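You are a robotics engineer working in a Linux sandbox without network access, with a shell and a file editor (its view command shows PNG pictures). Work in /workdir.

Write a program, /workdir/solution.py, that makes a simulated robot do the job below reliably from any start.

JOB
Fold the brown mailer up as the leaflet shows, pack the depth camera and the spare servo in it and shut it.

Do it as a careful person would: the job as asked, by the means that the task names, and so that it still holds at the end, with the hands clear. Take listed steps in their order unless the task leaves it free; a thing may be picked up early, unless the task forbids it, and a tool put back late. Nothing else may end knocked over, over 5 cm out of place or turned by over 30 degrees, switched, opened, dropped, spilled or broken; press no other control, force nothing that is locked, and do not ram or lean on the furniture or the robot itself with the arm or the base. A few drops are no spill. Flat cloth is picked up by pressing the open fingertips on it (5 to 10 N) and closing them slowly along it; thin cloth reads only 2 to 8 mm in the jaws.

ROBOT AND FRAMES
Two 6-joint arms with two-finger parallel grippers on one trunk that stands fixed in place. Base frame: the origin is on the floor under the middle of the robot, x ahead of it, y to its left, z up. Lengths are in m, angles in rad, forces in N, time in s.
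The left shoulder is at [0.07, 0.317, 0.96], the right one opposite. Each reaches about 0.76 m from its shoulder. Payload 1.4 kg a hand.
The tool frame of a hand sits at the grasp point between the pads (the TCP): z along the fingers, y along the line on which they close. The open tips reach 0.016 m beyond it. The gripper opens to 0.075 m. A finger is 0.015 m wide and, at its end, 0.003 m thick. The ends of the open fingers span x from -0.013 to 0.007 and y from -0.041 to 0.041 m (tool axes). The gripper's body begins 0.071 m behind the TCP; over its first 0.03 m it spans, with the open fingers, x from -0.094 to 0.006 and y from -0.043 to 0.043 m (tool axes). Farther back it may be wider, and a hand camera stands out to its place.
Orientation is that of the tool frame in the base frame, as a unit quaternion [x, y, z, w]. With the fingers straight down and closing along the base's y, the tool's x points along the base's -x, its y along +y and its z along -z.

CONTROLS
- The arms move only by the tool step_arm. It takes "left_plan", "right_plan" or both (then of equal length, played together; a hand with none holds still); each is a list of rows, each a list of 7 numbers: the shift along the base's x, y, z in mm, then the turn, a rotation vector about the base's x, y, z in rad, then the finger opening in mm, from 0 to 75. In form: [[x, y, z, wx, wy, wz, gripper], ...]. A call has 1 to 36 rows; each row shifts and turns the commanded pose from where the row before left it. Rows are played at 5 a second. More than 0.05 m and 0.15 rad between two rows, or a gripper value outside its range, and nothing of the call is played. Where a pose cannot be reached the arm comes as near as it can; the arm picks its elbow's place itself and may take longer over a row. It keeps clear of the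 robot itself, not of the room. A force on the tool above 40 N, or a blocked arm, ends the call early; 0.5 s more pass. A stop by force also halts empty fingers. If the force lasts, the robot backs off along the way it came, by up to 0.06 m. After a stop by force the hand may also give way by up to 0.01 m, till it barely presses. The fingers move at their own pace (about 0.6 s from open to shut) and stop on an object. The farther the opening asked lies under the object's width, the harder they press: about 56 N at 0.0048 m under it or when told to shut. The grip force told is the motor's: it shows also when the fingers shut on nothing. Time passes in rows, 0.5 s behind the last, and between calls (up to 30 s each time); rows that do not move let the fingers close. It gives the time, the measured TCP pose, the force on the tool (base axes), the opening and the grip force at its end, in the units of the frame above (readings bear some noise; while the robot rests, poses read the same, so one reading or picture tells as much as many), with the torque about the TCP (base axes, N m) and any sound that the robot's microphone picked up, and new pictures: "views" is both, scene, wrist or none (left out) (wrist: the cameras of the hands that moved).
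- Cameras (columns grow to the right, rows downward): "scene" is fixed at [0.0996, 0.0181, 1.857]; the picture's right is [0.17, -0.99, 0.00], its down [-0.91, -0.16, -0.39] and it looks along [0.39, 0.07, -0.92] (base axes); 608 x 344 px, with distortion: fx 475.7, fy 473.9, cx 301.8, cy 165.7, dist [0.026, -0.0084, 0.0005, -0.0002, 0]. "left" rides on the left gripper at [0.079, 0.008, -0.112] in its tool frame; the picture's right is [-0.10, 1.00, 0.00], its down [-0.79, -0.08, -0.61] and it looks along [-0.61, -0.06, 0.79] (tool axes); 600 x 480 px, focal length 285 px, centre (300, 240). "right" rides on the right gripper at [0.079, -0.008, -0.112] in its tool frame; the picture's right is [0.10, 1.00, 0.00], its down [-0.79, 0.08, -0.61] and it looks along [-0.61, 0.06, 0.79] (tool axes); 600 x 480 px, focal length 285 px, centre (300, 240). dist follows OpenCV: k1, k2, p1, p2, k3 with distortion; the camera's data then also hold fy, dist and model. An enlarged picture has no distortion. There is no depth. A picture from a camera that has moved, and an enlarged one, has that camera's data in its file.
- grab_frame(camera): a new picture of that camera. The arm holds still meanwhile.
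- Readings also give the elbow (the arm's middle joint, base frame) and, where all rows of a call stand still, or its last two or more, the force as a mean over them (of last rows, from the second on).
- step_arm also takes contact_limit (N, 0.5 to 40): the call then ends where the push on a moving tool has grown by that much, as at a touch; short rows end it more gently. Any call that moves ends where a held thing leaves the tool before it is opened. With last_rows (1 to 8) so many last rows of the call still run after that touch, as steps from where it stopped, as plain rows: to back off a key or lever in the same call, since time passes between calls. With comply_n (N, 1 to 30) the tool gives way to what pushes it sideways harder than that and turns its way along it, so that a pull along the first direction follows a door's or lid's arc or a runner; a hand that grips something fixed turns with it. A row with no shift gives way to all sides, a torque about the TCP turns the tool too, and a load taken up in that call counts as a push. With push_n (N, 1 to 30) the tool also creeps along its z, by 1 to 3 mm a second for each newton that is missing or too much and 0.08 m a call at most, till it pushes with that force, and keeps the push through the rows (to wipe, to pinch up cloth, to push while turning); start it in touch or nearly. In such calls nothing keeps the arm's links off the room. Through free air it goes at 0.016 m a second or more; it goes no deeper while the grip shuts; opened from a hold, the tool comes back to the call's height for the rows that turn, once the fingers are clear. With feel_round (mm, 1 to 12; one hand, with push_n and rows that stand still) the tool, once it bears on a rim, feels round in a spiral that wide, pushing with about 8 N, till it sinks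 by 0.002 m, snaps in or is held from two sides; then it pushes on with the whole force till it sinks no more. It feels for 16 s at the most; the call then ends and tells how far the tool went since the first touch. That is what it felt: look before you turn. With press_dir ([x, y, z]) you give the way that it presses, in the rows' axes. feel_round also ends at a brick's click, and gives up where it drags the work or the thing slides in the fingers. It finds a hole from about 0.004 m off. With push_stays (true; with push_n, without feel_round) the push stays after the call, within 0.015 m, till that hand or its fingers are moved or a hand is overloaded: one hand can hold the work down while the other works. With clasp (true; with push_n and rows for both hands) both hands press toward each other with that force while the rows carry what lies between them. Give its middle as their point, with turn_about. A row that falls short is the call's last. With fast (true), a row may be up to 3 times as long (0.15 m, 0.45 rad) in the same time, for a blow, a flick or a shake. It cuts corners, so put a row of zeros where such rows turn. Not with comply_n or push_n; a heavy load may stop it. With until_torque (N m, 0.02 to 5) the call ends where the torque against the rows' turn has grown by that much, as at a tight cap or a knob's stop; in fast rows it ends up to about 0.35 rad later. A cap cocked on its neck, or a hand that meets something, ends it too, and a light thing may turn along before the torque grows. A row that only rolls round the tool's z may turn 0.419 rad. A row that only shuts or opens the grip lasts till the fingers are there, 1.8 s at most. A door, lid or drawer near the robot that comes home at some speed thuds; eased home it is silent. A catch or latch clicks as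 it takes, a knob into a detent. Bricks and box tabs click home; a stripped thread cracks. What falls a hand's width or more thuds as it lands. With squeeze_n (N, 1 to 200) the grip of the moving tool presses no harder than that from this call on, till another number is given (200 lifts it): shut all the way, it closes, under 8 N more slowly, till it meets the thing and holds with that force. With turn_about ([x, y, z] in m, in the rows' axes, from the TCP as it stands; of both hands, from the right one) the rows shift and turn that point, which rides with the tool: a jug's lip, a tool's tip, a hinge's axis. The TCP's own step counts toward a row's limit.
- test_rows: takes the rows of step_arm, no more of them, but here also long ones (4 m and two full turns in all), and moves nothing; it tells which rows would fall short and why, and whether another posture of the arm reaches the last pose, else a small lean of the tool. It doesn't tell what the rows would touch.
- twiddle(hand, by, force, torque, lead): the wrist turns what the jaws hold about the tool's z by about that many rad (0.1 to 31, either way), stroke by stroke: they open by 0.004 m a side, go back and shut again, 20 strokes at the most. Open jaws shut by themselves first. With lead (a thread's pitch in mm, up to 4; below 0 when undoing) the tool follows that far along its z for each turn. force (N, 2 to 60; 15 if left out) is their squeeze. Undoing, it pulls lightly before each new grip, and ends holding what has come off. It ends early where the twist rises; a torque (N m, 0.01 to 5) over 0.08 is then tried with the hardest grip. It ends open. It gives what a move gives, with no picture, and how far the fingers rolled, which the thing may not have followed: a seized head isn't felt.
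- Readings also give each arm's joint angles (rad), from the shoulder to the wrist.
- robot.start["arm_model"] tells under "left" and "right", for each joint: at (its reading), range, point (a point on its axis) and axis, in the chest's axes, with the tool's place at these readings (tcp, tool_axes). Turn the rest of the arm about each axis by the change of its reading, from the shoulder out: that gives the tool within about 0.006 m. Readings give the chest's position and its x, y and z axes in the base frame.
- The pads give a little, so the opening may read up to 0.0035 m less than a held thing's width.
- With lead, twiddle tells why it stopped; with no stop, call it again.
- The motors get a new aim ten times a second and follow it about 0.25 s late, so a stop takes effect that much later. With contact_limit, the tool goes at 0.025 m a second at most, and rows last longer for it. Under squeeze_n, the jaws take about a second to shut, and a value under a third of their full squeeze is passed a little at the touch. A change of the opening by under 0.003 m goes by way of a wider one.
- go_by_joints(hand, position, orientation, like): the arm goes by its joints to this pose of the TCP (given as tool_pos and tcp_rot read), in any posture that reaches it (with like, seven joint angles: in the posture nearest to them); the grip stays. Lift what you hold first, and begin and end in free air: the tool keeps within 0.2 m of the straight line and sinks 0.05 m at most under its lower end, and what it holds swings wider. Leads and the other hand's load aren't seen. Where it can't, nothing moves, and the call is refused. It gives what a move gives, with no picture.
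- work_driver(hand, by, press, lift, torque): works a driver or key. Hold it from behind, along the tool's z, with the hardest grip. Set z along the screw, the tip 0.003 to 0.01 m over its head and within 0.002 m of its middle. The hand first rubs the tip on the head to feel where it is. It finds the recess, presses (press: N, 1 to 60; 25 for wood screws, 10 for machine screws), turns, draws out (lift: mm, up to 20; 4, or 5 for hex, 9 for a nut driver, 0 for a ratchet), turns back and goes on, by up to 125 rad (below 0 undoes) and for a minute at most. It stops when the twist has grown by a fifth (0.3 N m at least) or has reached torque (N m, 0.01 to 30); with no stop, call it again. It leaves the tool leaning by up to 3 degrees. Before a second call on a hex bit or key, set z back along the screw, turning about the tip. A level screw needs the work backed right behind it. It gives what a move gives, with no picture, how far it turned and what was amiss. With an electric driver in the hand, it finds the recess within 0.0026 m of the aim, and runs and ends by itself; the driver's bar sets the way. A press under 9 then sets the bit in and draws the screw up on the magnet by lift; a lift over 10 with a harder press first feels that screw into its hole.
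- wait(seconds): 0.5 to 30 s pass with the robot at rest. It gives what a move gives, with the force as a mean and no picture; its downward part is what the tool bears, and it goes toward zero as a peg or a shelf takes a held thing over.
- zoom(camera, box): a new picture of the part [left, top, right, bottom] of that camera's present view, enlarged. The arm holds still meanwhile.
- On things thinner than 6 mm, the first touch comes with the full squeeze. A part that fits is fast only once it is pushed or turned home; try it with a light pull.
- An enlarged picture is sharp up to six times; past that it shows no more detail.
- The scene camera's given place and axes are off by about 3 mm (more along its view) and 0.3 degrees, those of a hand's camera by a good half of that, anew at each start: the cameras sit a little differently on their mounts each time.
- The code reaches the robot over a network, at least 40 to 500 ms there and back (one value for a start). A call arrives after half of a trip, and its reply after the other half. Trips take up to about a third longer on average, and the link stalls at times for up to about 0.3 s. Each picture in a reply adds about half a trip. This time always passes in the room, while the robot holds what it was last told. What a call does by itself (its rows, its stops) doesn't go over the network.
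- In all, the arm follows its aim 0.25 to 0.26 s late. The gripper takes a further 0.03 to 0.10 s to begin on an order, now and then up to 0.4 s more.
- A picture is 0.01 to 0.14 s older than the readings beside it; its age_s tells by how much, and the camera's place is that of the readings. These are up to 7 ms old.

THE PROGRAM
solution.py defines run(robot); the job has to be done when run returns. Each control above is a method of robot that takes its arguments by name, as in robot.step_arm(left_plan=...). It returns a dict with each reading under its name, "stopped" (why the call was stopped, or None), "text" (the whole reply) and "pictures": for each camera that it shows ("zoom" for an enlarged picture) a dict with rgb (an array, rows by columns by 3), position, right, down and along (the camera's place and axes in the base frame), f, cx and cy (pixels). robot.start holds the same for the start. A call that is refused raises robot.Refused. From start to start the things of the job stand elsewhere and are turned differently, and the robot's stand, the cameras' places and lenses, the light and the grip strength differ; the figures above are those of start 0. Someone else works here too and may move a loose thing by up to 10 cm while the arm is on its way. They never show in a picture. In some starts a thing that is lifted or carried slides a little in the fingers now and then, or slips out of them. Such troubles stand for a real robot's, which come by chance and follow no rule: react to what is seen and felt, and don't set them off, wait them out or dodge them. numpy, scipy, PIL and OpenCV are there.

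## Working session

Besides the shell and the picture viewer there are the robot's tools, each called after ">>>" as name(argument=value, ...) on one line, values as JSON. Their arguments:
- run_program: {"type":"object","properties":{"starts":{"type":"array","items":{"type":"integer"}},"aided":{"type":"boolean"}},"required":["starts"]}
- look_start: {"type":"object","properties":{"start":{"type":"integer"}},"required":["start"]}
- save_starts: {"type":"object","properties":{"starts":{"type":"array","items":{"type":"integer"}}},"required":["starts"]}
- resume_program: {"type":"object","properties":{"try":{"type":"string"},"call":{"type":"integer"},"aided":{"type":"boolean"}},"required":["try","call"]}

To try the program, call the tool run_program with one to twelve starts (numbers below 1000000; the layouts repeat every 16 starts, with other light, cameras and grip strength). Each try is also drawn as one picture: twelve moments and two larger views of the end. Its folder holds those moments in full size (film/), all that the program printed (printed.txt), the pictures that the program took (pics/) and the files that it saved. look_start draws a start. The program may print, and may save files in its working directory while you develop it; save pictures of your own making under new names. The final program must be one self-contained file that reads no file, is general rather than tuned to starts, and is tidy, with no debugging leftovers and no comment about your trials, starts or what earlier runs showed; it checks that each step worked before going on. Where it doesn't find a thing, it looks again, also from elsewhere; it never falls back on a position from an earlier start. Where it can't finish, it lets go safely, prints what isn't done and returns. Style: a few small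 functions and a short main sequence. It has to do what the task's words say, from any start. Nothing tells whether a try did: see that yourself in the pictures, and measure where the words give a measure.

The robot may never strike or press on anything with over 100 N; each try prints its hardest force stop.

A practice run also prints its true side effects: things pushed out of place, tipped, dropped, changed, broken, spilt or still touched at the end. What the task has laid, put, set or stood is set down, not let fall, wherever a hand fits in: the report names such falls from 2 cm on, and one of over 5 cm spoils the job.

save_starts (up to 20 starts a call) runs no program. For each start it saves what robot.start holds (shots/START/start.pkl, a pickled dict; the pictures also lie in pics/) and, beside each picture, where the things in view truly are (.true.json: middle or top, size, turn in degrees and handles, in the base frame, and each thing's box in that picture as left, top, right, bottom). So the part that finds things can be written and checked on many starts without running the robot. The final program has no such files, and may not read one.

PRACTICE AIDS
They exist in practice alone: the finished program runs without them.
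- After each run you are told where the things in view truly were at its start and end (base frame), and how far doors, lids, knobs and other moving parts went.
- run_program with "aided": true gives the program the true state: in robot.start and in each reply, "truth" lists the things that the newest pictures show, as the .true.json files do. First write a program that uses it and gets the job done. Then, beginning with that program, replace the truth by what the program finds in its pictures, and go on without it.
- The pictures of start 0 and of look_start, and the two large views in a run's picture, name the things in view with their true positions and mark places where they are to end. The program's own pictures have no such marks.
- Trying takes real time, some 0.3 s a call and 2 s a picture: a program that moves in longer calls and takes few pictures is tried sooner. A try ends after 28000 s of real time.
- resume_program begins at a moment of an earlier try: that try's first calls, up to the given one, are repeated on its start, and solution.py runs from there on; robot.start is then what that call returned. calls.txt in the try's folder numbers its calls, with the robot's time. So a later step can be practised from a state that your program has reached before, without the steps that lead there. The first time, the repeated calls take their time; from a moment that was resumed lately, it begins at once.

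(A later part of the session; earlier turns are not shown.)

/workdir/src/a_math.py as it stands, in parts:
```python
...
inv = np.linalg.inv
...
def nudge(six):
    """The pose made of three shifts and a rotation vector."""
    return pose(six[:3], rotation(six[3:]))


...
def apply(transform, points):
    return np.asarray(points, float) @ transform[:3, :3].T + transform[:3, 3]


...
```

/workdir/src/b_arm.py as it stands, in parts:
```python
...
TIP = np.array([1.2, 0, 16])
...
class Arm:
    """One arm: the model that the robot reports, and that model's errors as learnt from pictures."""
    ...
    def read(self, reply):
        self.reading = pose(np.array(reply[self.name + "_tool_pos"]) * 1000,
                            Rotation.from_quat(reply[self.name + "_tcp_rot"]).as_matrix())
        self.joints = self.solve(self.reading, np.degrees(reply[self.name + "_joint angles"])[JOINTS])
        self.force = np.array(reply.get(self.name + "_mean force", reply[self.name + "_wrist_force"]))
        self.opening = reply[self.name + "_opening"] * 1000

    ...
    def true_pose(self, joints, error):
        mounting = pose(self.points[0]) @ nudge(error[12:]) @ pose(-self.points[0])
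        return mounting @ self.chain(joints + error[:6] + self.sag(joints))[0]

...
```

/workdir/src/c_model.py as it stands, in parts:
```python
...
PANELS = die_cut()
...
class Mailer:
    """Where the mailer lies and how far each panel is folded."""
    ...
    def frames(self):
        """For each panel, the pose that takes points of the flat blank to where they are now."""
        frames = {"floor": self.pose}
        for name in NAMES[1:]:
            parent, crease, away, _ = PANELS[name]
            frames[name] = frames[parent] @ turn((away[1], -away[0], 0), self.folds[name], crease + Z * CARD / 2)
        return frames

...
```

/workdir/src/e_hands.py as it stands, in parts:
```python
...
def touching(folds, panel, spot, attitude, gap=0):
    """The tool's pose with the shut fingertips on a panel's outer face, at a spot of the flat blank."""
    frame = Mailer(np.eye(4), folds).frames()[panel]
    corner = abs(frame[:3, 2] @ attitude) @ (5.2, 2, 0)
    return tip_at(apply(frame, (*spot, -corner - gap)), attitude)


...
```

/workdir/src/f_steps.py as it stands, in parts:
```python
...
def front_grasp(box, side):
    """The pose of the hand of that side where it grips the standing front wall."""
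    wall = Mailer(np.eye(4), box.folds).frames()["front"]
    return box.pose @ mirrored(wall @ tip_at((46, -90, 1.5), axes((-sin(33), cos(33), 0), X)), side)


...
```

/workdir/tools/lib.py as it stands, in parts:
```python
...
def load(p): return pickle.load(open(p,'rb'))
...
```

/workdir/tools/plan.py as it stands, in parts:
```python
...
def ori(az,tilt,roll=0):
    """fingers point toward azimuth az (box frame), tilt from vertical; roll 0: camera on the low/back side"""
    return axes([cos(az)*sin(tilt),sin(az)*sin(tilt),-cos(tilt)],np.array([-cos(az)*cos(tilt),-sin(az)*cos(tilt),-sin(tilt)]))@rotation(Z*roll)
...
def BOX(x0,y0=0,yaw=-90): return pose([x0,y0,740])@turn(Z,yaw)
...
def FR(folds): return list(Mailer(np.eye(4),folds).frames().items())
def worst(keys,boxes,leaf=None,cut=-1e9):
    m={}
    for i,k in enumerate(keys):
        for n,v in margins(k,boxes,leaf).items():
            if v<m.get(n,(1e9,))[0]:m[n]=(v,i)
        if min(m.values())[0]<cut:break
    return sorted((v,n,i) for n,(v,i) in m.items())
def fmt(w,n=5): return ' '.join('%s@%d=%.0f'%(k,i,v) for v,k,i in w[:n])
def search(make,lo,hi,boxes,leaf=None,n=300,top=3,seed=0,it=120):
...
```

```bash
cd /workdir && cat src/y_dev.py exp/e8.py exp/cal.py exp/e2.py exp/e3.py; cat tools/build.py tools/last.sh
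```

```text
# ================= DEV ONLY
import pickle,copy,traceback
np.set_printoptions(precision=1,suppress=True,linewidth=200)
def log(*a):
    with open('log.txt','a') as f: print(*a,file=f)
SHORT={'left lid wing':'Lw','right lid wing':'Rw','lid':'lid','tuck flap':'flap','back wall':'B','front wall':'F','left back ear':'LB','right back ear':'RB','left front ear':'LF','right front ear':'RF','left outer wall':'Lo','right outer wall':'Ro','left wall top':'Lt','right wall top':'Rt','left inner wall':'Li','right inner wall':'Ri'}
LONG={'lid':'lid','flap':'flap','B':'back','F':'front',**{a+k:(n,s) for a,s in(('L',-1),('R',1)) for k,n in dict(w='wing',B='back ear',F='front ear',o='outer',t='top',i='inner').items()}}
def tbox(r):
    t=[x for x in r['truth'] if x['name']=='brown mailer'][0]
    return pose([t['centre'][0]*1000,t['centre'][1]*1000,740])@turn(Z,t['yaw'])
def tang(r): return {SHORT[x['name'][13:]]:round(x['now'],1) for x in r.get('truth',[]) if 'now' in x and x['name'][13:] in SHORT}
class Proxy:
    def __init__(s,robot,n=0): s.robot=robot;s.start=s.last=robot.start;s.n=n;s.Refused=robot.Refused;s.rec=[];s.mech=[];s.time=robot.start.get('time',0)
    def __getattr__(s,k):
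        def f(**kw):
            s.n+=1;r=getattr(s.robot,k)(**kw);s.last=r;s.time=r.get('time',s.time)
            ex=[l for l in r['text'].split('\n') if l and not any(k in l for k in('tool_pos','tcp_rot','force:','moment','opening','joint angles','elbow','chest','time:','joints allow','stops so far'))]
            if ex and k not in('zoom','grab_frame'):log(s.n,'!!',' '.join(ex)[:230])
            return r
        return f
class G: pass
def tmailer(): return Mailer(tbox(G.p.last),{LONG[k]:v for k,v in tang(G.p.last).items()})
def st(tag,B,*arms,at=(1,0,16)):
    r=G.p.last;t=[x for x in r.get('truth',[]) if x['name']=='brown mailer']
    o=[G.p.n,tag]
    for a in arms:o+=[a.name[0],apply(inv(B)@a.pose,at),'F',(a.force@B[:3,:3]).round().astype(int),'g%.1f'%a.opening]
    if t:
        d=difference(tbox(r),B);o+=['| d(%.0f %.0f %.0f) z%d t%d'%(*(d[:3]@B[:3,:3])[:2],d[5],t[0]['centre'][2]*1000-741,t[0]['tilt'])]
    log(*o,' '.join(f'{k}={v}' for k,v in sorted(tang(r).items()) if abs(v)>.9))
def snap(B,at=(0,0,30),r=170):
    c=G.scene;u=c.project(apply(B,at));d=r*c.focal[0]/norm(apply(B,at)-c.pose[:3,3])
    box=np.r_[u-[d,d*.57],u+[d,d*.57]].round().astype(int).clip(0,[608,344,608,344])
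    G.p.zoom(camera='scene',box=box.tolist());log(G.p.n,'snap')
_look=Rig.look
def look(self,arm):
    pic=self.robot.grab_frame(camera=arm.name)["pictures"][arm.name];P=arm.true_camera(arm.joints,arm.error)
    G.p.rec.append(dict(n=G.p.n,pic=pic,pose=P,arm=arm.name,joints=arm.joints,tool=arm.pose,opening=arm.opening,truth=G.p.last.get('truth',[])))
    return View(pic,P)
Rig.look=look
_play=Rig.play
def play(self,rows,options):
    ok=_play(self,rows,options)
    for a in rows:G.p.mech.append(dict(n=G.p.n,arm=a.name,q=a.joints,qc=a.aim_joints,F=np.array(self.reply[a.name+'_wrist_force']),M=np.array(self.reply[a.name+'_moment']),ok=ok))
    return ok
Rig.play=play
def checkpoint(name,rig,**state):
    rig.move({rig.left:[rig.left.aim]})
    pickle.dump(dict(n=G.p.n,arms=[a.__dict__ for a in rig.arms],scene=G.scenepic,state={k:('M',v.pose,v.folds) if isinstance(v,Mailer) else v for k,v in state.items()}),open('ck_%s.pkl'%name,'wb'));log(G.p.n,'== CK',name,'t=%.0f'%G.p.time)
def run(robot):
    ck=pickle.loads(bytes.fromhex(RESUME)) if RESUME else None
    G.p=Proxy(robot,ck['n'] if ck else 0)
    G.scenepic=ck['scene'] if ck else {**robot.start['pictures']['scene'],'rgb':np.zeros((4,4,3),np.uint8)}
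    G.scene=View(G.scenepic)
    if ck:
        rig=Rig.__new__(Rig);rig.robot=G.p;rig.left,rig.right=rig.arms=Arm.__new__(Arm),Arm.__new__(Arm)
        for a,d in zip(rig.arms,ck['arms']):a.__dict__=d
    else: rig=Rig(G.p)
    try: experiment(rig,STAGE,**({k:Mailer(*v[1:]) if isinstance(v,tuple) else v for k,v in ck['state'].items()} if ck else {}))
    except Exception: log(traceback.format_exc()[-450:]);print('EXC')
    finally: pickle.dump(G.p.mech,open('mech.pkl','wb'));pickle.dump(G.p.rec,open('rec.pkl','wb'));log('end t=%.0f'%G.p.time)
def hand(B,p,z,x,at=(1,0,16)): return B@pose(p,axes(z,np.array(x,float)))@pose(-np.array(at,float))
def see(rig,M,loose=(),arms=None):
    V=[rig.look(a) for a in arms or rig.arms];M=refit(seek(M,V,60,48),V,loose)
    t=tmailer();log('   see',M.pose[:2,3],'%.1f'%heading(M.pose[:,0]),'true',t.pose[:2,3],'%.0f'%heading(t.pose[:,0]),*['%s %.1f/%.1f'%(n,M.folds[n],t.folds[n]) for n in loose]);return M
G.seen={};G.B=None;G.auto=True
_move=Rig.move
def move(self,paths,*a,**k):
    import sys
    ok=_move(self,paths,*a,**k);r=G.p.last;f=sys._getframe(1)
    if G.auto and f.f_code.co_name!='checkpoint':
        t=[x for x in r.get('truth',[]) if x['name']=='brown mailer'];o=[G.p.n,f.f_code.co_name[:8]+'']
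        if t:
            B=tbox(r);d=difference(B,G.B) if G.B is not None else np.zeros(6);G.B=B
        if G.B is not None:
            for a in paths:
                F=a.force@G.B[:3,:3];o+=[a.name[0]+'(%.0f %.0f %.0f)'%tuple(apply(inv(G.B)@a.pose,TIP))+('F(%.0f %.0f %.0f)'%tuple(F) if norm(F)>7 else '')+('g%.1f'%a.opening if .3<a.opening<74 else '')]
        if t:
            if abs(d).max()>1.5:o+=['d(%.0f %.0f %.0f)'%(*(d[:3]@B[:3,:3])[:2],d[5])]
            if t[0]['tilt']:o+=['tilt%d'%t[0]['tilt']]
        for n,v in sorted(tang(r).items()):
            if abs(v-G.seen.get(n,0))>1.2:o+=['%s=%.0f'%(n,v)];G.seen[n]=v
        log(*o)
    return ok
Rig.move=move
def truebox(M):
    t=tmailer();return Mailer(t.pose,{**M.folds,**{LONG[k]:v for k,v in tang(G.p.last).items()}})
def observe(rig,M,tag=''):
    rig.move({rig.arm(s):[(ready(M,s),75)] for s in SIDES},rest=3)
    for a in rig.arms:rig.look(a);M=truebox(M)
    snap(M.pose,(0,0,50),240);M=truebox(M)
    G.p.rec.append(dict(n=G.p.n,pic=G.p.last['pictures']['zoom'],arm='scene',pose=None))
    for r in G.p.rec[-3:]:r['M']=(M.pose,M.folds)
    log('   at',M.pose[:2,3],'%.0f'%heading(M.pose[:,0]),*['%s=%.0f'%(k,M.folds[n]) for k,n in LONG.items() if abs(M.folds[n])>1]);return M
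def experiment(rig,stage,M=None):
    L,R=rig.arms
    if stage=='p2':
        fold_back(rig,M,1,142);M=observe(rig,M);checkpoint('F',rig,M=M);stage='F'
    if stage=='F':
        assert M.folds['back']>75
        fold_front(rig,M,1,142);M=observe(rig,M);checkpoint('A',rig,M=M);stage='A'
    if stage=='A':
        assert M.folds['front']>70
        M=turn_by_flap(rig,M,1,station(1));M=observe(rig,M);checkpoint('S',rig,M=M);stage='S'
    for s in SIDES:M=observe(rig,fold_ears(rig,M,s));checkpoint('ears%d'%s,rig,M=M)
def survey_poses(arm,B,n):
    rng=np.random.default_rng(1);sg=1 if arm.name=='left' else -1;out=[]
    while len(out)<n:
        p=np.array([B[0,3]+rng.uniform(-50,90),B[1,3]+sg*rng.uniform(120,170),rng.uniform(800,870)])
        az=-sg*rng.uniform(20,120);t=rng.uniform(0,55)
        T=pose(p,axes([cos(az)*sin(t),sin(az)*sin(t),-cos(t)],np.array([-cos(az),-sin(az),0])))@turn(Z,rng.uniform(-100,100))
        q=arm.solve(T,arm.zero)
        if abs(difference(arm.chain(q)[0],T)).max()<.1 and (q>arm.range[:,0]+9).all() and (q<arm.range[:,1]-9).all() and q[2]>55 and apply(T,[-44,0,-200])[0]>220:out.append((q[5],T))
    return [T for _,T in sorted(out,key=lambda a:a[0])]
def experiment(rig,stage):
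    M=Mailer(tbox(rig.robot.start));S={a:[] for a in rig.arms}
    P={a:survey_poses(a,M.pose,9) for a in rig.arms}
    for i in range(9):
        rig.move({a:[(P[a][i],75)] for a in rig.arms},speed=45,spin=8,rest=3)
        for a in rig.arms:
            v=rig.look(a);c=locate_camera(v,M)
            if c is not None:S[a].append((a.joints,v.pose,c))
    for a in rig.arms:learn_errors(a,S[a]);log(len(S[a]),a.error)
    D=axes(-Z,-X)
    rig.move({rig.left:[pose([330,250,880],D)],rig.right:[pose([330,-250,880],D)]},rest=2)
    checkpoint('cal',rig,B=M.pose)
def see(rig,M,loose=(),arms=None):
    V=[rig.look(a) for a in arms or rig.arms];M=refit(seek(M,V,60,48),V,loose)
    t=tmailer();log('   see',M.pose[:2,3],'%.1f'%heading(M.pose[:,0]),'true',t.pose[:2,3],'%.0f'%heading(t.pose[:,0]),*['%s %.1f/%.1f'%(n,M.folds[n],t.folds[n]) for n in loose]);return M
def drag(rig,M,goal):
    mid=np.array([0,40,3])
    for k in range(3):
        d=wrap(heading(goal[:,0])-heading(M.pose[:,0]));c=apply(M.pose,mid);sh=apply(goal,mid)-c
        if abs(d)<4 and norm(sh)<12:break
        d=np.clip(d,-50,50)
        P=lambda s,t,h:tip_at(c+sh*t+rotation(Z*d*(t-.5))@(-s*95*Y)+Z*h,facing(s*35,13))
        def Q(s,t,mu):
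            v=unit(P(s,t+.01,0)[:3,3]-P(s,t,0)[:3,3]);return rig.arm(s).pushing(P(s,t,0),7*(mu*v-Z))
        rig.move({rig.arm(s):[(P(s,0,50),0),P(s,0,6)] for s in(-1,1)},rest=1)
        rig.move({rig.arm(s):[Q(s,0,0)] for s in(-1,1)},speed=3,rest=1);st('press',pose(Z*740),*rig.arms)
        for ts in((.1,.2,.3,.4,.5),(.6,.7,.8,.9,1)):
            rig.move({rig.arm(s):[Q(s,t,.5) for t in ts] for s in(-1,1)},speed=12);st('drag',pose(Z*740),*rig.arms)
        log('   want',*[apply(P(s,1,0),TIP) for s in(-1,1)])
        rig.move({rig.arm(s):[P(s,1,0),P(s,1,4),P(s,1,90)] for s in(-1,1)},rest=3)
        M=see(rig,Mailer(pose(sh)@turn(Z,d,c)@M.pose))
    return M
def pinch(rig,M,side,near,c,d,width,sq,press,top=40,lean=5):
    a=rig.arm(side);R=facing(180,lean);s=-np.sign(R[:,1]@d);B=M.pose
    def P(h,roll,g):
        p=np.array([*c,3+h]);return B@mirrored(turn(np.cross(d,Z),roll,p)@tip_at(p,R,s*g/2),near)
    def S(t): st(t+' A%s'%apply(inv(B)@a.pose,(1,near*s*a.opening/2,16)),B,a,at=(1,-near*s*a.opening/2,16))
    rig.move({a:[(P(60,-2,74),74),P(5,-2,74)]},rest=2);snap(B);S('above')
    rig.move({a:[P(-1.5,-2,74)]},speed=3,rest=2);S('touch')
    rig.move({a:[(P(-1.5,-2,width),width-2)]},rest=5,squeeze_n=sq);S('close')
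    rig.move({a:[P(-press,-2,width)]},speed=3,rest=1);S('press')
    rig.move({a:[(P(-press,-2,width),45)]},rest=4);S('sq')
    for rr in((1,4,8,12),(16,20,25),(30,35,top)):
        rig.move({a:[P(-press-r*.2,r,width) for r in rr]},rest=0);S('roll%d'%rr[-1])
    rig.move({a:[(a.aim,75)]},rest=2)
    rig.move({a:[P(0,top,70),P(10,top,70),P(70,10,75)]},rest=3,squeeze_n=200);S('up')
def experiment(rig,stage,B=None,M=None):
    near=1
    if stage=='cal':
        M=drag(rig,Mailer(B),pose([390,85*near,740])@turn(Z,180))
        rig.move({rig.arm(s):[(tip_at([350,-s*230+40,860],facing(s*70,15)),75)] for s in(-1,1)},rest=3);M=see(rig,M)
        checkpoint('B',rig,M=M)
    pinch(rig,M,-near,near,(-22,-44),-Y,67.8,16,8)
    rig.move({rig.arm(s):[(tip_at([350,-s*230+40,860],facing(s*70,15)),75)] for s in(-1,1)},rest=3);M=see(rig,M.folded({'front':15}),['front'])
    pinch(rig,M,near,near,(0,203),Y,63,14,8)
    rig.move({rig.arm(s):[(tip_at([350,-s*230+40,860],facing(s*70,15)),75)] for s in(-1,1)},rest=3);M=see(rig,M.folded({'flap':15}),['front','flap'])
    checkpoint('pinched',rig,M=M)
def pinch(rig,M,side,near,c,d,width,sq,press,top=40,lean=5):
    a=rig.arm(side);R=facing(180,lean);s=-np.sign(R[:,1]@d);B=M.pose
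    def P(h,roll,g,F=0):
        p=np.array([*c,3+h]);return a.pushing(B@mirrored(turn(np.cross(d,Z),roll,p)@tip_at(p,R,s*g/2),near),-F*Z,near*s*g/2)
    def S(t): st(t+' A%s'%apply(inv(B)@a.pose,(1,near*s*a.opening/2,16)),B,a,at=(1,-near*s*a.opening/2,16))
    rig.move({a:[(P(60,-2,74),74),P(5,-2,74)]},rest=2);snap(B)
    rig.move({a:[P(-2,-2.5,74)]},speed=3,rest=2);S('touch')
    rig.move({a:[(P(-2,-2.5,width),width-1)]},rest=4,squeeze_n=sq);S('close')
    rig.move({a:[P(-1,-2.8,width,press)]},speed=3,rest=1);S('press')
    rig.move({a:[(a.aim,45)]},rest=3);S('sq')
    for rr in((1,4,8,12),(16,20,25),(30,35,top)):
        rig.move({a:[P(-1,r,width,press) for r in rr]},rest=0);S('roll%d'%rr[-1])
    rig.move({a:[(a.aim,75)]},rest=2)
    rig.move({a:[P(0,top,70),P(10,top,70),P(70,10,75)]},speed=15,rest=3,squeeze_n=200);S('up')
def experiment(rig,stage,B=None,M=None):
    near=1;L,R=rig.arms
    if stage=='pinched':
        pinch(rig,M,-near,near,(-22,-44),-Y,67.8,12,20)
        rig.move({rig.arm(s):[(tip_at([350,-s*230+40,860],facing(s*70,15)),0)] for s in(-1,1)},rest=3);M=see(rig,M.folded({'front':15}),['front'])
        checkpoint('p2',rig,M=M)
    B=M.pose;A=facing(270,57,90);Hd=B@tip_at((0,15,4),facing(90,45,-90))
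    rig.move({L:[raised(Hd,60),raised(Hd,4)],R:[B@tip_at((0,285,50),A),B@tip_at((0,280,3.5),A)]},rest=2);snap(B,(0,60,60),260)
    rig.move({L:[Hd,L.pushing(Hd,-12*Z)],R:[B@tip_at((0,270,3.5),A),B@tip_at((0,252,3.5),A)]},speed=5,rest=2);st('in',B,L,R)
    f=lambda th:{'back':th,'flap':17+min(th,12)*.4,'lid':min(th*.8,10)}
    for th in(5,15,30,45,60,75,90,100):
        rig.move({R:[B@touching(f(t),'flap',(0,253),A) for t in(th-5,th)]},speed=15);st('b%d'%th,B,R)
    rig.move({R:[B@touching({'back':t,'flap':17},'flap',(0,253),A,g) for t,g in((100,0),(90,0),(80,0),(70,0),(60,0),(50,3),(40,8))]},speed=25,rest=2);st('rel',B,L,R);snap(B,(0,60,60),260)
    checkpoint('b1',rig,M=M)
#!/usr/bin/env python3
"""build.py EXP [RUN STAGE]"""
import sys,glob,pickle,re
os_=__import__('os');os_.chdir('/workdir')
src=''.join(open(f).read() for f in sorted(glob.glob('src/[a-y]_*.py')))+open(f'exp/{sys.argv[1]}.py').read()
if len(sys.argv)>2:
    run=glob.glob(f'runs/{sys.argv[2]}')[0];b=open(f'{run}/ck_{sys.argv[3]}.pkl','rb').read()
    print('resume',run[5:],'call',pickle.loads(b)['n']);src+=f'\nSTAGE={sys.argv[3]!r}\nRESUME={b.hex()!r}\n'
else: src+='\nSTAGE=None\nRESUME=None\n'
compile(src,'s','exec');open('solution.py','w').write(src)
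cd /workdir; for d in $(ls -d runs/* | tail -${1:-1}); do echo "## $d"; cut -c1-${2:-220} $d/log.txt; done
```

```bash
cd /workdir; cat tools/plan.py tools/dry.py tools/d1.py tools/lib.py; cat tools/p4.py
```

```text
exec(open('/workdir/tools/lib.py').read())
from scipy.spatial import cKDTree
DT=np.array([cv2.distanceTransform((~m).astype('u1'),cv2.DIST_L2,5)/2 for m in PANEL_MAPS])
def boxpts(lo,hi,s=9):
    g=np.stack(np.meshgrid(*[np.linspace(a,b,max(2,int((b-a)/s)+2)) for a,b in zip(lo,hi)]),-1).reshape(-1,3)
    return g[((g==lo)|(g==hi)).any(1)]
_C={}
def cloud(g):
    g=round(g)
    if g not in _C:
        P=[]
        for z in np.arange(16,-61,-4):
            x0=np.interp(-z,[-16,0,20,37,44,49],[-4,-20,-38,-58,-75,-93]);t=np.interp(-z,[-15,0,15,28,48],[2,4,7.5,13,24])
            for x in np.linspace(x0,6.5,int((6.5-x0)/9)+2):
                for y in(g/2,g/2+t):P+=[(x,y,z),(x,-y,z)]
        P=[np.array(P),boxpts((-94,-43,-100),(6,43,-62),12),boxpts((0,-10,-128),(76,10,-112),12),boxpts((72,-20,-135),(98,20,-105),12)]
        P+=[np.array([(-44+r*cos(a),r*sin(a),z) for z,r in((-115,30),(-130,30),(-145,38),(-165,42),(-185,38),(-200,20)) for a in range(0,360,24)])]
        _C[g]=np.vstack(P)
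    return _C[g]
def ori(az,tilt,roll=0):
    """fingers point toward azimuth az (box frame), tilt from vertical; roll 0: camera on the low/back side"""
    return axes([cos(az)*sin(tilt),sin(az)*sin(tilt),-cos(tilt)],np.array([-cos(az)*cos(tilt),-sin(az)*cos(tilt),-sin(tilt)]))@rotation(Z*roll)
def H(p,R,at=(1,0,16)): return pose(p,R)@pose(-np.array(at,float))
def BOX(x0,y0=0,yaw=-90): return pose([x0,y0,740])@turn(Z,yaw)
def ik(T,side):
    """side -1 left. returns margins dict and arm points"""
    W=apply(T,(-44,0,-166));b=np.array([60,-side*300,960]);e=unit((W-b)*[1,1,0]);z=T[:3,2];l=np.cross(Z,e)
    u=unit(z-l*(z@l));p3=W-74*u;s=b+20*e;d=norm(p3-s)
    el=np.degrees(np.arctan2((p3-s)[2],(p3-s)@e));dd=min(d,515.9)
    up=el+np.degrees(np.arccos((264**2+dd**2-252**2)/(2*264*dd)));p2=s+264*(e*cos(up)+Z*sin(up))
    fe=np.degrees(np.arctan2((p3-p2)[2],(p3-p2)@e));j4=wrap(fe-np.degrees(np.arctan2(u[2],u@e))-13.8)
    a4=np.cross(u,l);j6=np.degrees(np.arctan2(np.cross(-a4,T[:3,0])@-z,-a4@T[:3,0]));j5=np.degrees(np.arcsin(z@l))
    pts=np.array([p2+(p3-p2)*t for t in np.linspace(0,1,8)]+[p3+a4*45,W+a4*55,W])
    return dict(reach=(505-d)/2,near=d-115,j4=88-abs(j4),j5=78-abs(j5),j6=118-abs(j6)),pts,(j4,j5,j6)
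def pdist(M,P,names=None):
    out={}
    for i,(n,f) in enumerate(M.frames().items() if isinstance(M,Mailer) else M):
        q=(P-f[:3,3])@f[:3,:3];s=(q[:,:2]-MAP_ORIGIN)*2+.5;c=np.clip(s,0,(879,799))
        out[n]=np.hypot(DT[i,c[:,1].astype(int),c[:,0].astype(int)]+norm(s-c,axis=1)/2,np.maximum(abs(q[:,2]-1.5)-1.5,0))
    return out
def margins(key,boxes,leaf=None):
    """key: (frames, {side:(T_box,grip,{panel:tiplen})})"""
    F,hands=key;m={};C={}
    def put(k,v): m[k]=min(m.get(k,1e9),v)
    for s,(T,g,touch) in hands.items():
        c=cloud(g);P=C[s]=apply(T,c);depth=16-c[:,2];h='LR'[s>0]
        scale=np.clip(depth/50,.35,1)
        for n,d in pdist(F,P).items():put(h+str(n).replace("'",'').replace(' ',''),((d-1)/scale)[depth>=abs(touch.get(n,0))].min())
        for n,f in F:
            if n==next(iter(touch),0) and g<5:put(h+'face',np.degrees(np.arcsin(-np.sign(touch[n])*f[:3,2]@T[:3,2]))+3)
        put(h+'table',(P[:,2]/scale)[depth>=30].min())
    for B in boxes:
        A={}
        for s,(T,g,touch) in hands.items():
            r,pts,_=ik(B@T,s);h='LR'[s>0];W=apply(B,C[s][::3]);A[s]=np.vstack([W,pts]),np.r_[np.zeros(len(W)),np.full(len(pts),36)]
            for k,v in r.items():put(h+k,v)
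            P,R=A[s];cam=np.r_[cloud(g)[::3,0]>20,np.zeros(len(pts),bool)];put(h+'body',(np.hypot(np.maximum(P[:,0]-150,0),np.maximum(P[:,2]-855,0))+np.minimum(np.maximum(P[:,0]-150,P[:,2]-855),0)-R-np.where(cam,14,30)).min());put(h+'base',np.hypot(W[:,0]-60,W[:,1]+s*300).min()-125)
            if leaf:put(h+'leaf',(np.hypot(np.maximum(B[0,3]+leaf-P[:,0],0),np.maximum(P[:,2]-960,0))-R).min())
        if len(A)==2:put('arms',(norm(A[1][0][:,None]-A[-1][0],axis=2)-A[1][1][:,None]-A[-1][1]).min()-15)
    return m
def FR(folds): return list(Mailer(np.eye(4),folds).frames().items())
def worst(keys,boxes,leaf=None,cut=-1e9):
    m={}
    for i,k in enumerate(keys):
        for n,v in margins(k,boxes,leaf).items():
            if v<m.get(n,(1e9,))[0]:m[n]=(v,i)
        if min(m.values())[0]<cut:break
    return sorted((v,n,i) for n,(v,i) in m.items())
def fmt(w,n=5): return ' '.join('%s@%d=%.0f'%(k,i,v) for v,k,i in w[:n])
def search(make,lo,hi,boxes,leaf=None,n=300,top=3,seed=0,it=120):
    rng=np.random.default_rng(seed);lo,hi=np.array(lo,float),np.array(hi,float)
    def f(x,cut=-1e9):
        w=worst(make(*x),boxes,leaf,cut);return -3*np.log(sum(np.exp(-v/3) for v,_,_ in w)),w
    R=[];cut=-1e9
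    for _ in range(n):
        x=rng.uniform(lo,hi);R.append((*f(x,cut),x));R=sorted(R,key=lambda r:-r[0])[:top]
        if len(R)==top:cut=R[-1][0]
    for s,w,x in R:
        for k in range(it):
            y=np.clip(x+rng.normal(size=len(x))*(hi-lo)*.08*(1-k/it*.85)*(rng.random(len(x))<.6),lo,hi);s2,w2=f(y,s)
            if s2>s:s,w,x=s2,w2,y
        print(x.round(),fmt(w,6))
def draw(key,eye=(150,-600,400),size=420,B=None):
    F,hands=key;eye=np.array(eye,float);C=inv(pose(eye,axes(np.array([0,20,70])-eye,np.cross(np.array([0,20,70])-eye,Z+1e-3*Y))));im=np.full((size,size,3),(120,150,190),np.uint8);items=[]
    pj=lambda P:(lambda q:(q[:,:2]/q[:,2:]*size*1.45+size/2,q[:,2]))(apply(C,P))
    for i,(n,f) in enumerate(F):
        r,c=np.nonzero(PANEL_MAPS[i,::3,::3]);u,d=pj(apply(f,np.c_[c*1.5+MAP_ORIGIN[0],r*1.5+MAP_ORIGIN[1],0*r+1.5]))
        e=cv2.erode(PANEL_MAPS[i,::3,::3].astype('u1'),np.ones((3,3)))[r,c]
        items.append((u,d,np.outer(.4+.6*e,np.array([230,190,140])*(.65+.35*abs(f[:3,2]@unit([.3,.5,.8]))))))
    for s,(T,g,_) in hands.items():
        u,d=pj(apply(T,cloud(g)));items.append((u,d,np.tile([200,0,0] if s>0 else [0,90,0],(len(d),1))))
    u,d,c=map(np.concatenate,zip(*items));o=np.argsort(-d);u=u[o].astype(int).clip(0,size-2)
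    u=(u[:,None]+np.array([(0,0),(0,1),(1,0),(1,1)])).reshape(-1,2);im[u[:,1],u[:,0]]=np.repeat(c[o],4,0)
    return im
def on(folds,panel,p): return apply(Mailer(np.eye(4),folds).frames()[panel],p)
exec(open('/workdir/tools/plan.py').read())
START=load('/workdir/shots/11/start.pkl')
class Dry(Rig):
    def __init__(s,box):
        s.left,s.right=s.arms=Arm(START,'left'),Arm(START,'right');s.rows=[];s.reply={'text':'','stopped':None}
        s.move({s.arm(k):[(ready(box,k),75)] for k in SIDES});s.rows=[]
    def play(s,rows,opt):
        f=sys._getframe(1)
        while f.f_code.co_name in('move','<genexpr>'):f=f.f_back
        for i in range(len(next(iter(rows.values())))):
            for a in rows:a.row_to(*rows[a][i]);a.joints=a.aim_joints+1e-6;a.opening=max(a.grip,0)
            s.rows.append(('%s:%d'%(f.f_code.co_name,f.f_lineno),{k:(s.arm(k).aim,s.arm(k).grip) for k in SIDES}))
        return True
    def report(s,box,skip=(),touch={},leaf=None,limit=10):
        F=[(n,pose([0,0,-900]) if n in skip else f) for n,f in FR(box.folds)];by={}
        for tag,h in s.rows:by.setdefault(tag,[]).append((F,{k:(inv(box.pose)@T,g,{'x':0,**touch}) for k,(T,g) in h.items()}))
        for tag,K in by.items():
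            w=[x for x in worst(K,[box.pose],leaf) if x[0]<limit]
            if w:print('  ',tag,len(K),fmt(w,6))
        s.rows=[]
    def home(s,box): s.move({s.arm(k):[(ready(box,k),75)] for k in SIDES})
Arm.pushing=lambda s,t,f,finger=0:t
exec(open('/workdir/tools/dry.py').read())
for x0 in 345,440:
    b=Mailer(BOX(x0,70,-168),{'front':15,'flap':17});r=Dry(b)
    print('back');fold_back(r,b,1,141);r.home(b);r.report(b,skip=['back','lid','flap',('wing',1),('wing',-1)],touch={'floor':40},leaf=215)
    b=b.folded({'back':82});print('front');fold_front(r,b,1,141);r.home(b);r.report(b,skip=['front',('front ear',1),('front ear',-1)],touch={'floor':40},leaf=215)
import sys,pickle,glob,os,json
for _f in sorted(glob.glob('/workdir/src/[a-x]_*.py')):exec(compile(open(_f).read(),_f,'exec'))
np.set_printoptions(precision=1,suppress=True,linewidth=200)
def tbox(r):
    t=[x for x in r['truth'] if x['name']=='brown mailer'][0]
    return pose([t['centre'][0]*1000,t['centre'][1]*1000,740])@turn(Z,t['yaw'])
def load(p): return pickle.load(open(p,'rb'))
def grid(I,cols,out='v/a.png',scale=1):
    h=max(i.shape[0] for i in I);w=max(i.shape[1] for i in I);M=np.zeros((h*-(-len(I)//cols),w*cols,3),np.uint8)
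    for k,i in enumerate(I):M[k//cols*h:k//cols*h+i.shape[0],k%cols*w:k%cols*w+i.shape[1]]=np.clip(i,0,255)
    if scale!=1:M=cv2.resize(M,None,fx=scale,fy=scale,interpolation=cv2.INTER_AREA)
    cv2.imwrite('/workdir/'+out,M[:,:,::-1])
exec(open('/workdir/tools/plan.py').read())
ear,y=(('front ear',-1),('back ear',1))[int(sys.argv[1])]
f=lambda th:{'back':86,'front':85,'flap':17,('front ear',1):92,(ear,1):th}
ths=(-10,20,50,90,125,160);FF=[FR(f(th)) for th in ths]
G=(front_grasp(Mailer(np.eye(4),f(0)),-1),3,{'x':0,'front':70})
def mk(yy,xx,a,t,r,a2,t2,r2):
    return [(F,{-1:G,1:(touching(f(th),(ear,1),(xx,y*yy),ori(*(np.array([a,t,r])+np.array([a2-a,t2-t,r2-r])*th/160)),4*(th<0)),0,{(ear,1):-35})}) for F,th in zip(FF,ths)]
lo,hi=((80,116,60,10,-100,150,10,-60),(92,120,170,60,100,240,60,100)) if y<0 else ((70,116,180,35,-60,120,25,-90),(90,120,215,65,60,175,60,30))
search(mk,lo,hi,[BOX(x,0,-116) for x in(410,430)],145,n=400,it=250,top=3)
```

```bash
cd /workdir && tools/last.sh 1 200; ls runs/029_start11 runs/029_start11/pics | head -60
```

```text
## runs/029_start11
99 fold_bac r(4 278 6) F=15 flap=17
100 hold_dow l(2 -16 10)
101 hold_dow l(2 -17 0)F(1 -5 18)
102 fold_bac r(4 253 2)F(-5 4 -3)
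104 fold_bac r(3 -1 196) B=93 flap=24 lid=10
105 fold_bac r(-1 204 135)F(7 -2 1) B=47 flap=19 lid=1
106 fold_bac r(8 111 36)
107 fold_bac r(0 9 49)F(6 3 3) B=131
108 fold_bac l(-4 -187 44)
109 fold_bac r(1 5 38)F(4 5 10) B=140 LB=-5 RB=-5
110 insist r(1 5 37)F(4 4 9) B=141 LB=-9 RB=-9
111 insist r(1 5 36)F(2 1 8) LB=-11 RB=-11
112 insist r(1 4 36)F(-5 -0 6) B=143 LB=-14 RB=-14
113 fold_bac r(-5 145 84) B=83 LB=-1 RB=-1
114 observe r(90 209 170) l(-14 -227 169)
117 snap
   at [371.  85.] -167 flap=19 B=83 F=15
118 == CK F t=218
119 fold_fro l(-20 -122 9)F(2 -3 11) r(111 -27 141)F(5 6 -1)
120 hold_dow r(35 21 12)
121 hold_dow r(40 23 -2)F(1 0 26)
122 fold_fro l(-22 -101 10)F(-1 -6 7) F=19
123 fold_fro l(-21 -83 36)F(-3 -5 -5) F=49
124 fold_fro l(-18 -47 45) F=95
125 fold_fro l(-18 -17 32)F(3 -10 7) F=137 LF=-3 RF=-3
126 insist l(-18 -16 32)F(0 -7 4) d(-1 3 -2) F=138 LF=-7 RF=-7
127 insist l(-18 -16 33)F(-1 -7 -1)
128 insist l(-20 -16 34)
129 fold_fro l(-15 -160 90) F=80 LF=-1 RF=-1
130 fold_fro r(126 134 190)
131 observe r(77 209 171) l(3 -233 170)
134 snap
   at [373.  81.] -170 flap=19 B=82 F=80
135 == CK A t=252
136 turn_by_ r(74 212 260)
137 take r(6 68 189)g45.0
138 take r(6 69 189)g2.2 B=82
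139 carry r(7 62 194)F(6 -4 -2)g2.2 d(46 87 52) tilt3 B=81 flap=18
140 let_go r(6 63 189)g30.1 d(3 -3 1)
141 let_go r(30 59 229)g30.1
142 turn_by_ r(224 45 259)g30.1
143 observe r(229 41 172) l(-171 -162 171)
146 snap
   at [425.  -1.] -117 flap=18 B=82 F=80
147 == CK S t=271
148 take l(-47 -59 41)g30.4
149 take l(-48 -57 41)g2.6
150 fold_ear l(-48 -59 39)F(-1 -1 17)g2.6
151 fold_ear r(119 -70 39)
152 fold_ear r(121 -38 39) RF=29
153 fold_ear r(87 -21 43) RF=87
154 fold_ear r(43 -31 46) RF=146
155 insist r(42 -38 46) RF=155
156 insist r(51 -41 40) RF=158
157 insist r(50 -42 41)
158 fold_ear r(147 -41 120) RF=93
159 fold_ear r(125 67 38)F(10 -2 9) B=78 RB=-2
160 fold_ear r(122 32 38)F(16 3 14) tilt1 RB=17 Ro=-2 Rt=3
161 fold_ear r(121 28 39)F(22 -2 17) d(-16 3 5) tilt1 Lo=2
162 fold_ear r(121 35 41)F(22 -9 20) d(-13 6 4) Ro=-0
163 insist r(121 36 41)F(25 -10 23)
164 insist r(120 34 41)F(25 -10 25) Rt=1
165 insist r(119 35 41)F(24 -10 24)
166 fold_ear r(184 18 104) d(17 -3 -8) B=83 RB=4
167 carry l(-48 -61 44)g2.6 d(6 -22 48) tilt2 B=82
168 let_go l(-48 -60 39)g29.6 d(-0 2 1)
169 let_go l(-68 -66 81)g29.6
170 observe r(178 -145 170) l(-232 37 171)
173 snap
   at [421.  -2.] -66 flap=18 B=82 F=80 RF=93 Rt=1
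174 == CK ears1 t=323
175 take r(46 -59 40)g29.8
176 take r(45 -58 40)g2.6
177 fold_ear r(46 -59 38)F(0 -3 16)g2.6
178 fold_ear l(-123 -70 38)
179 fold_ear l(-123 -40 38) LF=27
180 fold_ear l(-90 -22 41) LF=81
181 fold_ear l(-47 -32 45) LF=146
182 insist l(-47 -40 43) LF=156
183 insist l(-47 -41 43)
184 insist l(-47 -41 44)
185 fold_ear l(-150 -40 119) LF=91
186 !! left hand out of reach, approached as far as the arm can: row 6 (row 6: joint 6 at its end (1 is at the shoulder); short by 0.007 m and 0.035 rad)
,**k);r=G.p.last;f=sys._getframe(1)
  File "solution.py", line 216, in move
    self.play({arm: rows[arm][first:first + 36] for arm in paths}, options)
    ~~~~~~~~~^^^^^^^^^^^^^^^^^^^^^^^^^^^^^^^^^^^^^^^^^^^^^^^^^^^^^^^^^^^^^^
  File "solution.py", line 714, in play
    ok=_play(self,rows,options)
  File "solution.py", line 226, in play
    raise Failed(self.reply["stopped"] or "a pose is out of reach")
<run_path>.Failed: a pose is out of reach

end t=347
runs/029_start11:
calls.txt
ck_A.pkl
ck_F.pkl
ck_S.pkl
ck_ears1.pkl
film
film.png
log.txt
mech.pkl
pics
printed.txt
rec.pkl
solution.py

runs/029_start11/pics:
149_left.json
149_left.png
150_right.json
150_right.png
151_zoom.json
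151_zoom.png
168_left.json
168_left.png
169_right.json
169_right.png
170_zoom.json
170_zoom.png
181_left.json
181_left.png
182_right.json
182_right.png
183_zoom.json
183_zoom.png
212_left.json
212_left.png
213_right.json
213_right.png
214_zoom.json
214_zoom.png
```

View /workdir/start0/pics/000_scene.png

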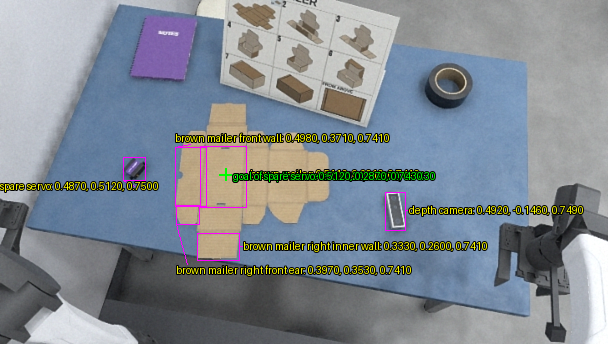

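```bash
cd /workdir && cat > tools/p6.py <<'EOF'
exec(open('/workdir/tools/plan.py').read())
ear,y='back ear',1
f=lambda th:{'back':83,'front':82,'flap':17,('front ear',1):92,(ear,1):th}
ths=(-10,20,50,90,125,158);FF=[FR(f(th)) for th in ths]
G=(front_grasp(Mailer(np.eye(4),f(0)),-1),3,{'x':0,'front':70})
def mk(yy,xx,a,t,r,a2,t2,r2):
    return [(F,{-1:G,1:(touching(f(th),(ear,1),(xx,y*yy),ori(*(np.array([a,t,r])+np.array([a2-a,t2-t,r2-r])*th/160)),4*(th<0)),0,{(ear,1):-35})}) for F,th in zip(FF,ths)]
BB=[BOX(x,0,-116) for x in(410,430)]
print(fmt(worst(mk(89,118,205,57,-19,158,41,-80),BB,145),8))
lo,hi=((70,108,175,35,-110,110,25,-130),(92,118,215,70,-40,175,65,0))
search(mk,lo,hi,BB,145,n=400,it=250,top=3,seed=int(sys.argv[1]))
EOF
(python3 tools/p6.py 0 & python3 tools/p6.py 1; wait)
```

```text
R(wing,1)@0=7 Rface@0=14 L(frontear,-1)@0=15 Rtable@0=17 R(frontear,1)@5=18 Rj6@0=19 Rfront@5=19 Rj5@0=20
[ 92. 111. 197.  63. -40. 154.  45. -67.] Rface@0=9 Rj6@0=12 R(wing,1)@0=12 Rtable@0=14 L(frontear,-1)@0=15 Rj5@0=16
[ 91. 114. 197.  62. -40. 151.  46. -60.] Rface@0=8 Rj6@0=12 R(wing,1)@0=14 L(frontear,-1)@0=15 Rtable@0=16 Rj5@0=17
[ 91. 112. 197.  62. -40. 156.  51. -65.] Rface@0=9 Rj6@0=12 R(wing,1)@0=12 L(frontear,-1)@0=15 Rtable@0=16 Rj5@0=17
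R(wing,1)@0=7 Rface@0=14 L(frontear,-1)@0=15 Rtable@0=17 R(frontear,1)@5=18 Rj6@0=19 Rfront@5=19 Rj5@0=20
[ 89. 114. 197.  61. -40. 155.  49. -59.] Rface@0=8 Rj6@0=11 R(wing,1)@0=14 L(frontear,-1)@0=15 Rtable@0=16 Rj5@0=18
[ 92. 115. 196.  63. -40. 150.  56. -39.] Rface@0=8 Rj6@0=11 R(wing,1)@5=15 Rtable@0=15 L(frontear,-1)@0=15 Rj5@0=16
[ 90. 111. 196.  63. -40. 147.  55. -26.] Rface@0=8 Rj6@0=12 R(wing,1)@0=14 Rtable@0=15 L(frontear,-1)@0=15 Rj5@0=17
```

View /workdir/runs/029_start11/film.png

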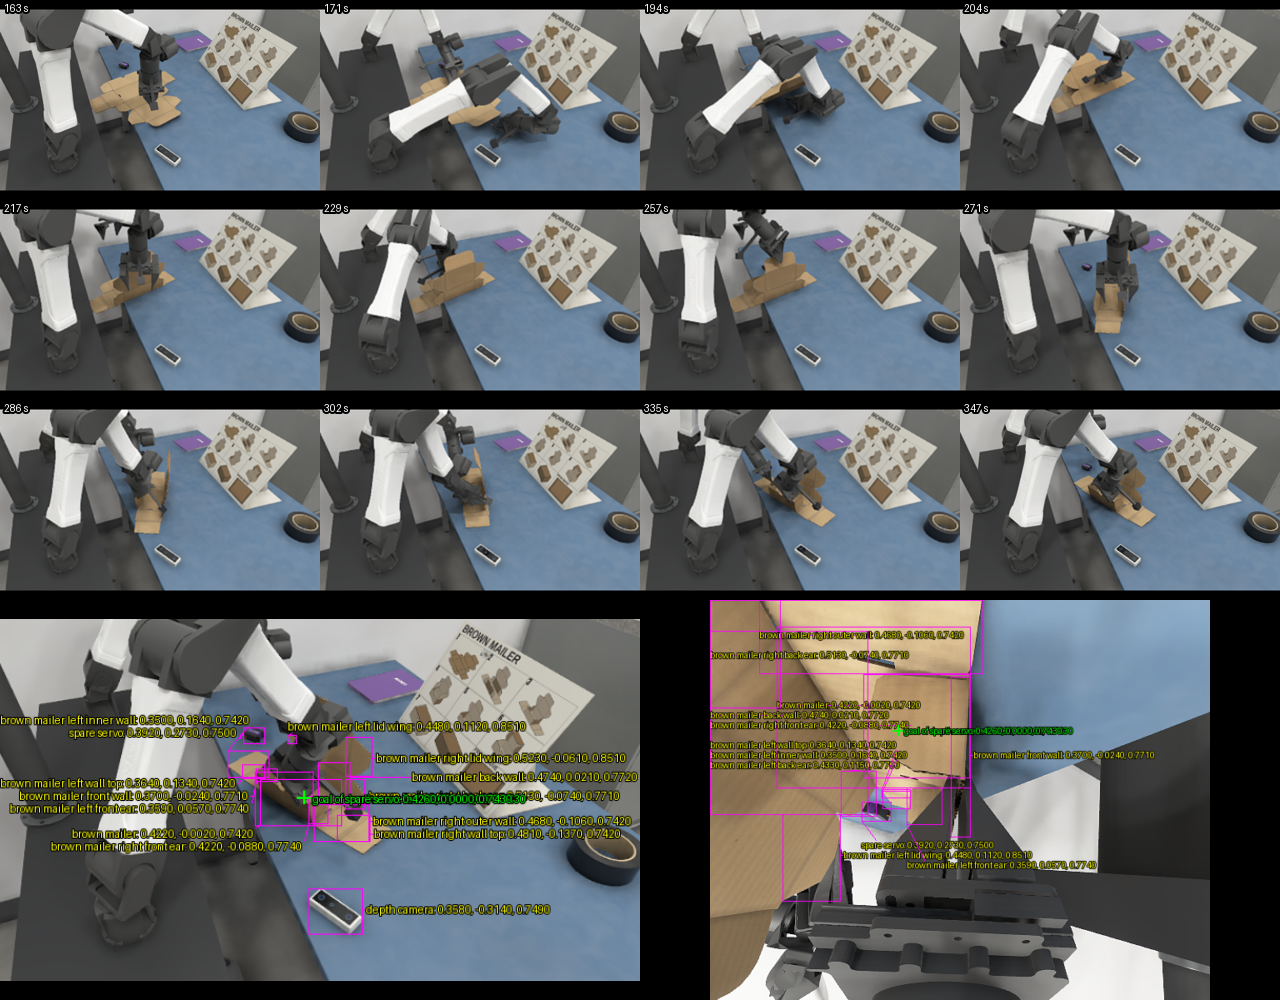

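```bash
cd /workdir && cat > /tmp/a.py <<'EOF'
exec(open('/workdir/tools/plan.py').read())
ck=load('runs/029_start11/ck_S.pkl');a=Arm.__new__(Arm);a.__dict__=ck['arms'][1]
_,B,folds=ck['state']['M']
Bs={159:B,160:B,161:B@nudge([-16,3,0,0,0,5]),163:B@nudge([-16,3,0,0,0,5])@nudge([-13,6,0,0,0,4])}
for m in load('runs/029_start11/mech.pkl'):
    if m['n'] in Bs and m['arm']=='right':
        T=a.true_pose(m['q'],a.error);M=Mailer(Bs[m['n']],{**folds,'back':78,('back ear',1):17 if m['n']>159 else 0})
        print(m['n'],apply(inv(M.pose)@T,TIP),'F',m['F']@T[:3,:3],'M',m['M']@T[:3,:3]*1000)
        print(apply(inv(T)@M.frames()['wing',1],np.c_[PANELS['wing',1][3],np.zeros(9)])[3:8].T)
        print(' ear',apply(inv(T)@M.frames()['back ear',1],[(126.5,94,0),(126.5,80,0)]).ravel())
EOF
python3 /tmp/a.py
```

```text
159 [124.6  66.9  37.6] F [ -5.    5.2 -11.9] M [ -73.7 -125.6  -19.8]
[[-36.4 -39.6 -43.9 -49.3 -69.6]
 [-24.8 -22.8 -22.1 -22.5 -34. ]
 [ 16.7   2.8 -10.  -22.5 -40.5]]
 ear [-4.7  3.9 13.5  4.8  9.5 22.1]
160 [120.9  32.6  37.6] F [ -0.7   0.3 -21.9] M [-115.9 -114.7  132.3]
[[ -7.5  -8.4 -10.3 -13.3 -27.9]
 [-53.9 -54.  -55.5 -58.1 -74.9]
 [  5.6  -8.9 -22.2 -35.2 -54.5]]
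 ear [  8.2 -13.    5.3  15.   -4.9  14.5]
161 [118.9  27.6  39. ] F [  6.8   1.1 -27.3] M [-285.7    8.5  121.8]
[[  7.4  12.3  15.9  18.7  14.4]
 [-56.8 -59.1 -62.7 -67.6 -89. ]
 [ 14.5   1.  -11.5 -23.9 -43.7]]
 ear [ 18.3 -14.4  12.2  20.2  -4.2  21.6]
163 [118.5  34.5  41.1] F [ 11.4   5.3 -33.4] M [-158.9  -67.8   89.8]
[[  9.1  18.1  25.8  32.7  37.1]
 [-50.4 -51.9 -54.8 -59.1 -80.4]
 [ 15.3   4.   -6.7 -17.6 -37.6]]
 ear [15.5 -7.1 16.1 13.3  3.  25.5]
```

```bash
cd /workdir && sed -i 's/t=np.interp(-z,\[-15,0,15,28,48\],\[2,4,7.5,13,24\])/t=np.interp(-z,[-15,0,15,28,42],[2.5,4.5,8,15,32]);t=min(t,max(46-g\/2,24))/' tools/plan.py && cat > tools/p6.py <<'EOF'
exec(open('/workdir/tools/plan.py').read())
ear,y='back ear',1
f=lambda th:{'back':83,'front':82,'flap':17,('front ear',1):92,(ear,1):th}
ths=(-5,20,45,70,100,130,158);FF=[FR(f(th)) for th in ths]
G=(front_grasp(Mailer(np.eye(4),f(0)),-1),3,{'x':0,'front':70})
def mk(yy,xx,*A):
    A=np.reshape(A,(3,3))
    return [(F,{-1:G,1:(touching(f(th),(ear,1),(xx,y*yy),ori(*[np.interp(th,(0,80,160),c) for c in A.T]),12*(th<0)),0,{(ear,1):-35})}) for F,th in zip(FF,ths)]
BB=[BOX(x,0,-116) for x in(410,430)]
lo,hi=((75,108,175,45,20,150,30,-60,110,25,-110),(90,116,215,70,110,200,65,90,175,60,0))
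search(mk,lo,hi,BB,145,n=400,it=300,top=2,seed=int(sys.argv[1]))
EOF
(python3 tools/p6.py 0 & python3 tools/p6.py 1; wait)
```

```text
[ 86. 116. 203.  59.  22. 160.  59. -41. 154.  44. -52.] R(wing,1)@0=7 Rtable@0=13 R(frontear,1)@5=13 Rface@0=14 Rlid@6=15 L(frontear,-1)@0=15
[ 82. 110. 200.  58.  48. 150.  62.  90. 118.  55.   0.] R(wing,1)@4=11 Rface@0=12 R(frontear,1)@5=13 Rj4@3=13 L(frontear,-1)@0=15 Rlid@6=17
[ 90. 116. 202.  61.  28. 151.  62.  12. 164.  40. -76.] R(wing,1)@1=9 Rtable@0=12 Rface@0=14 R(frontear,1)@6=15 L(frontear,-1)@0=15 Rlid@6=16
[ 87. 114. 197.  61.  28. 167.  61. -60. 156.  53. -38.] R(wing,1)@1=7 Rface@0=10 Rtable@0=11 R(frontear,1)@6=14 L(frontear,-1)@0=15 Rj5@0=20
```

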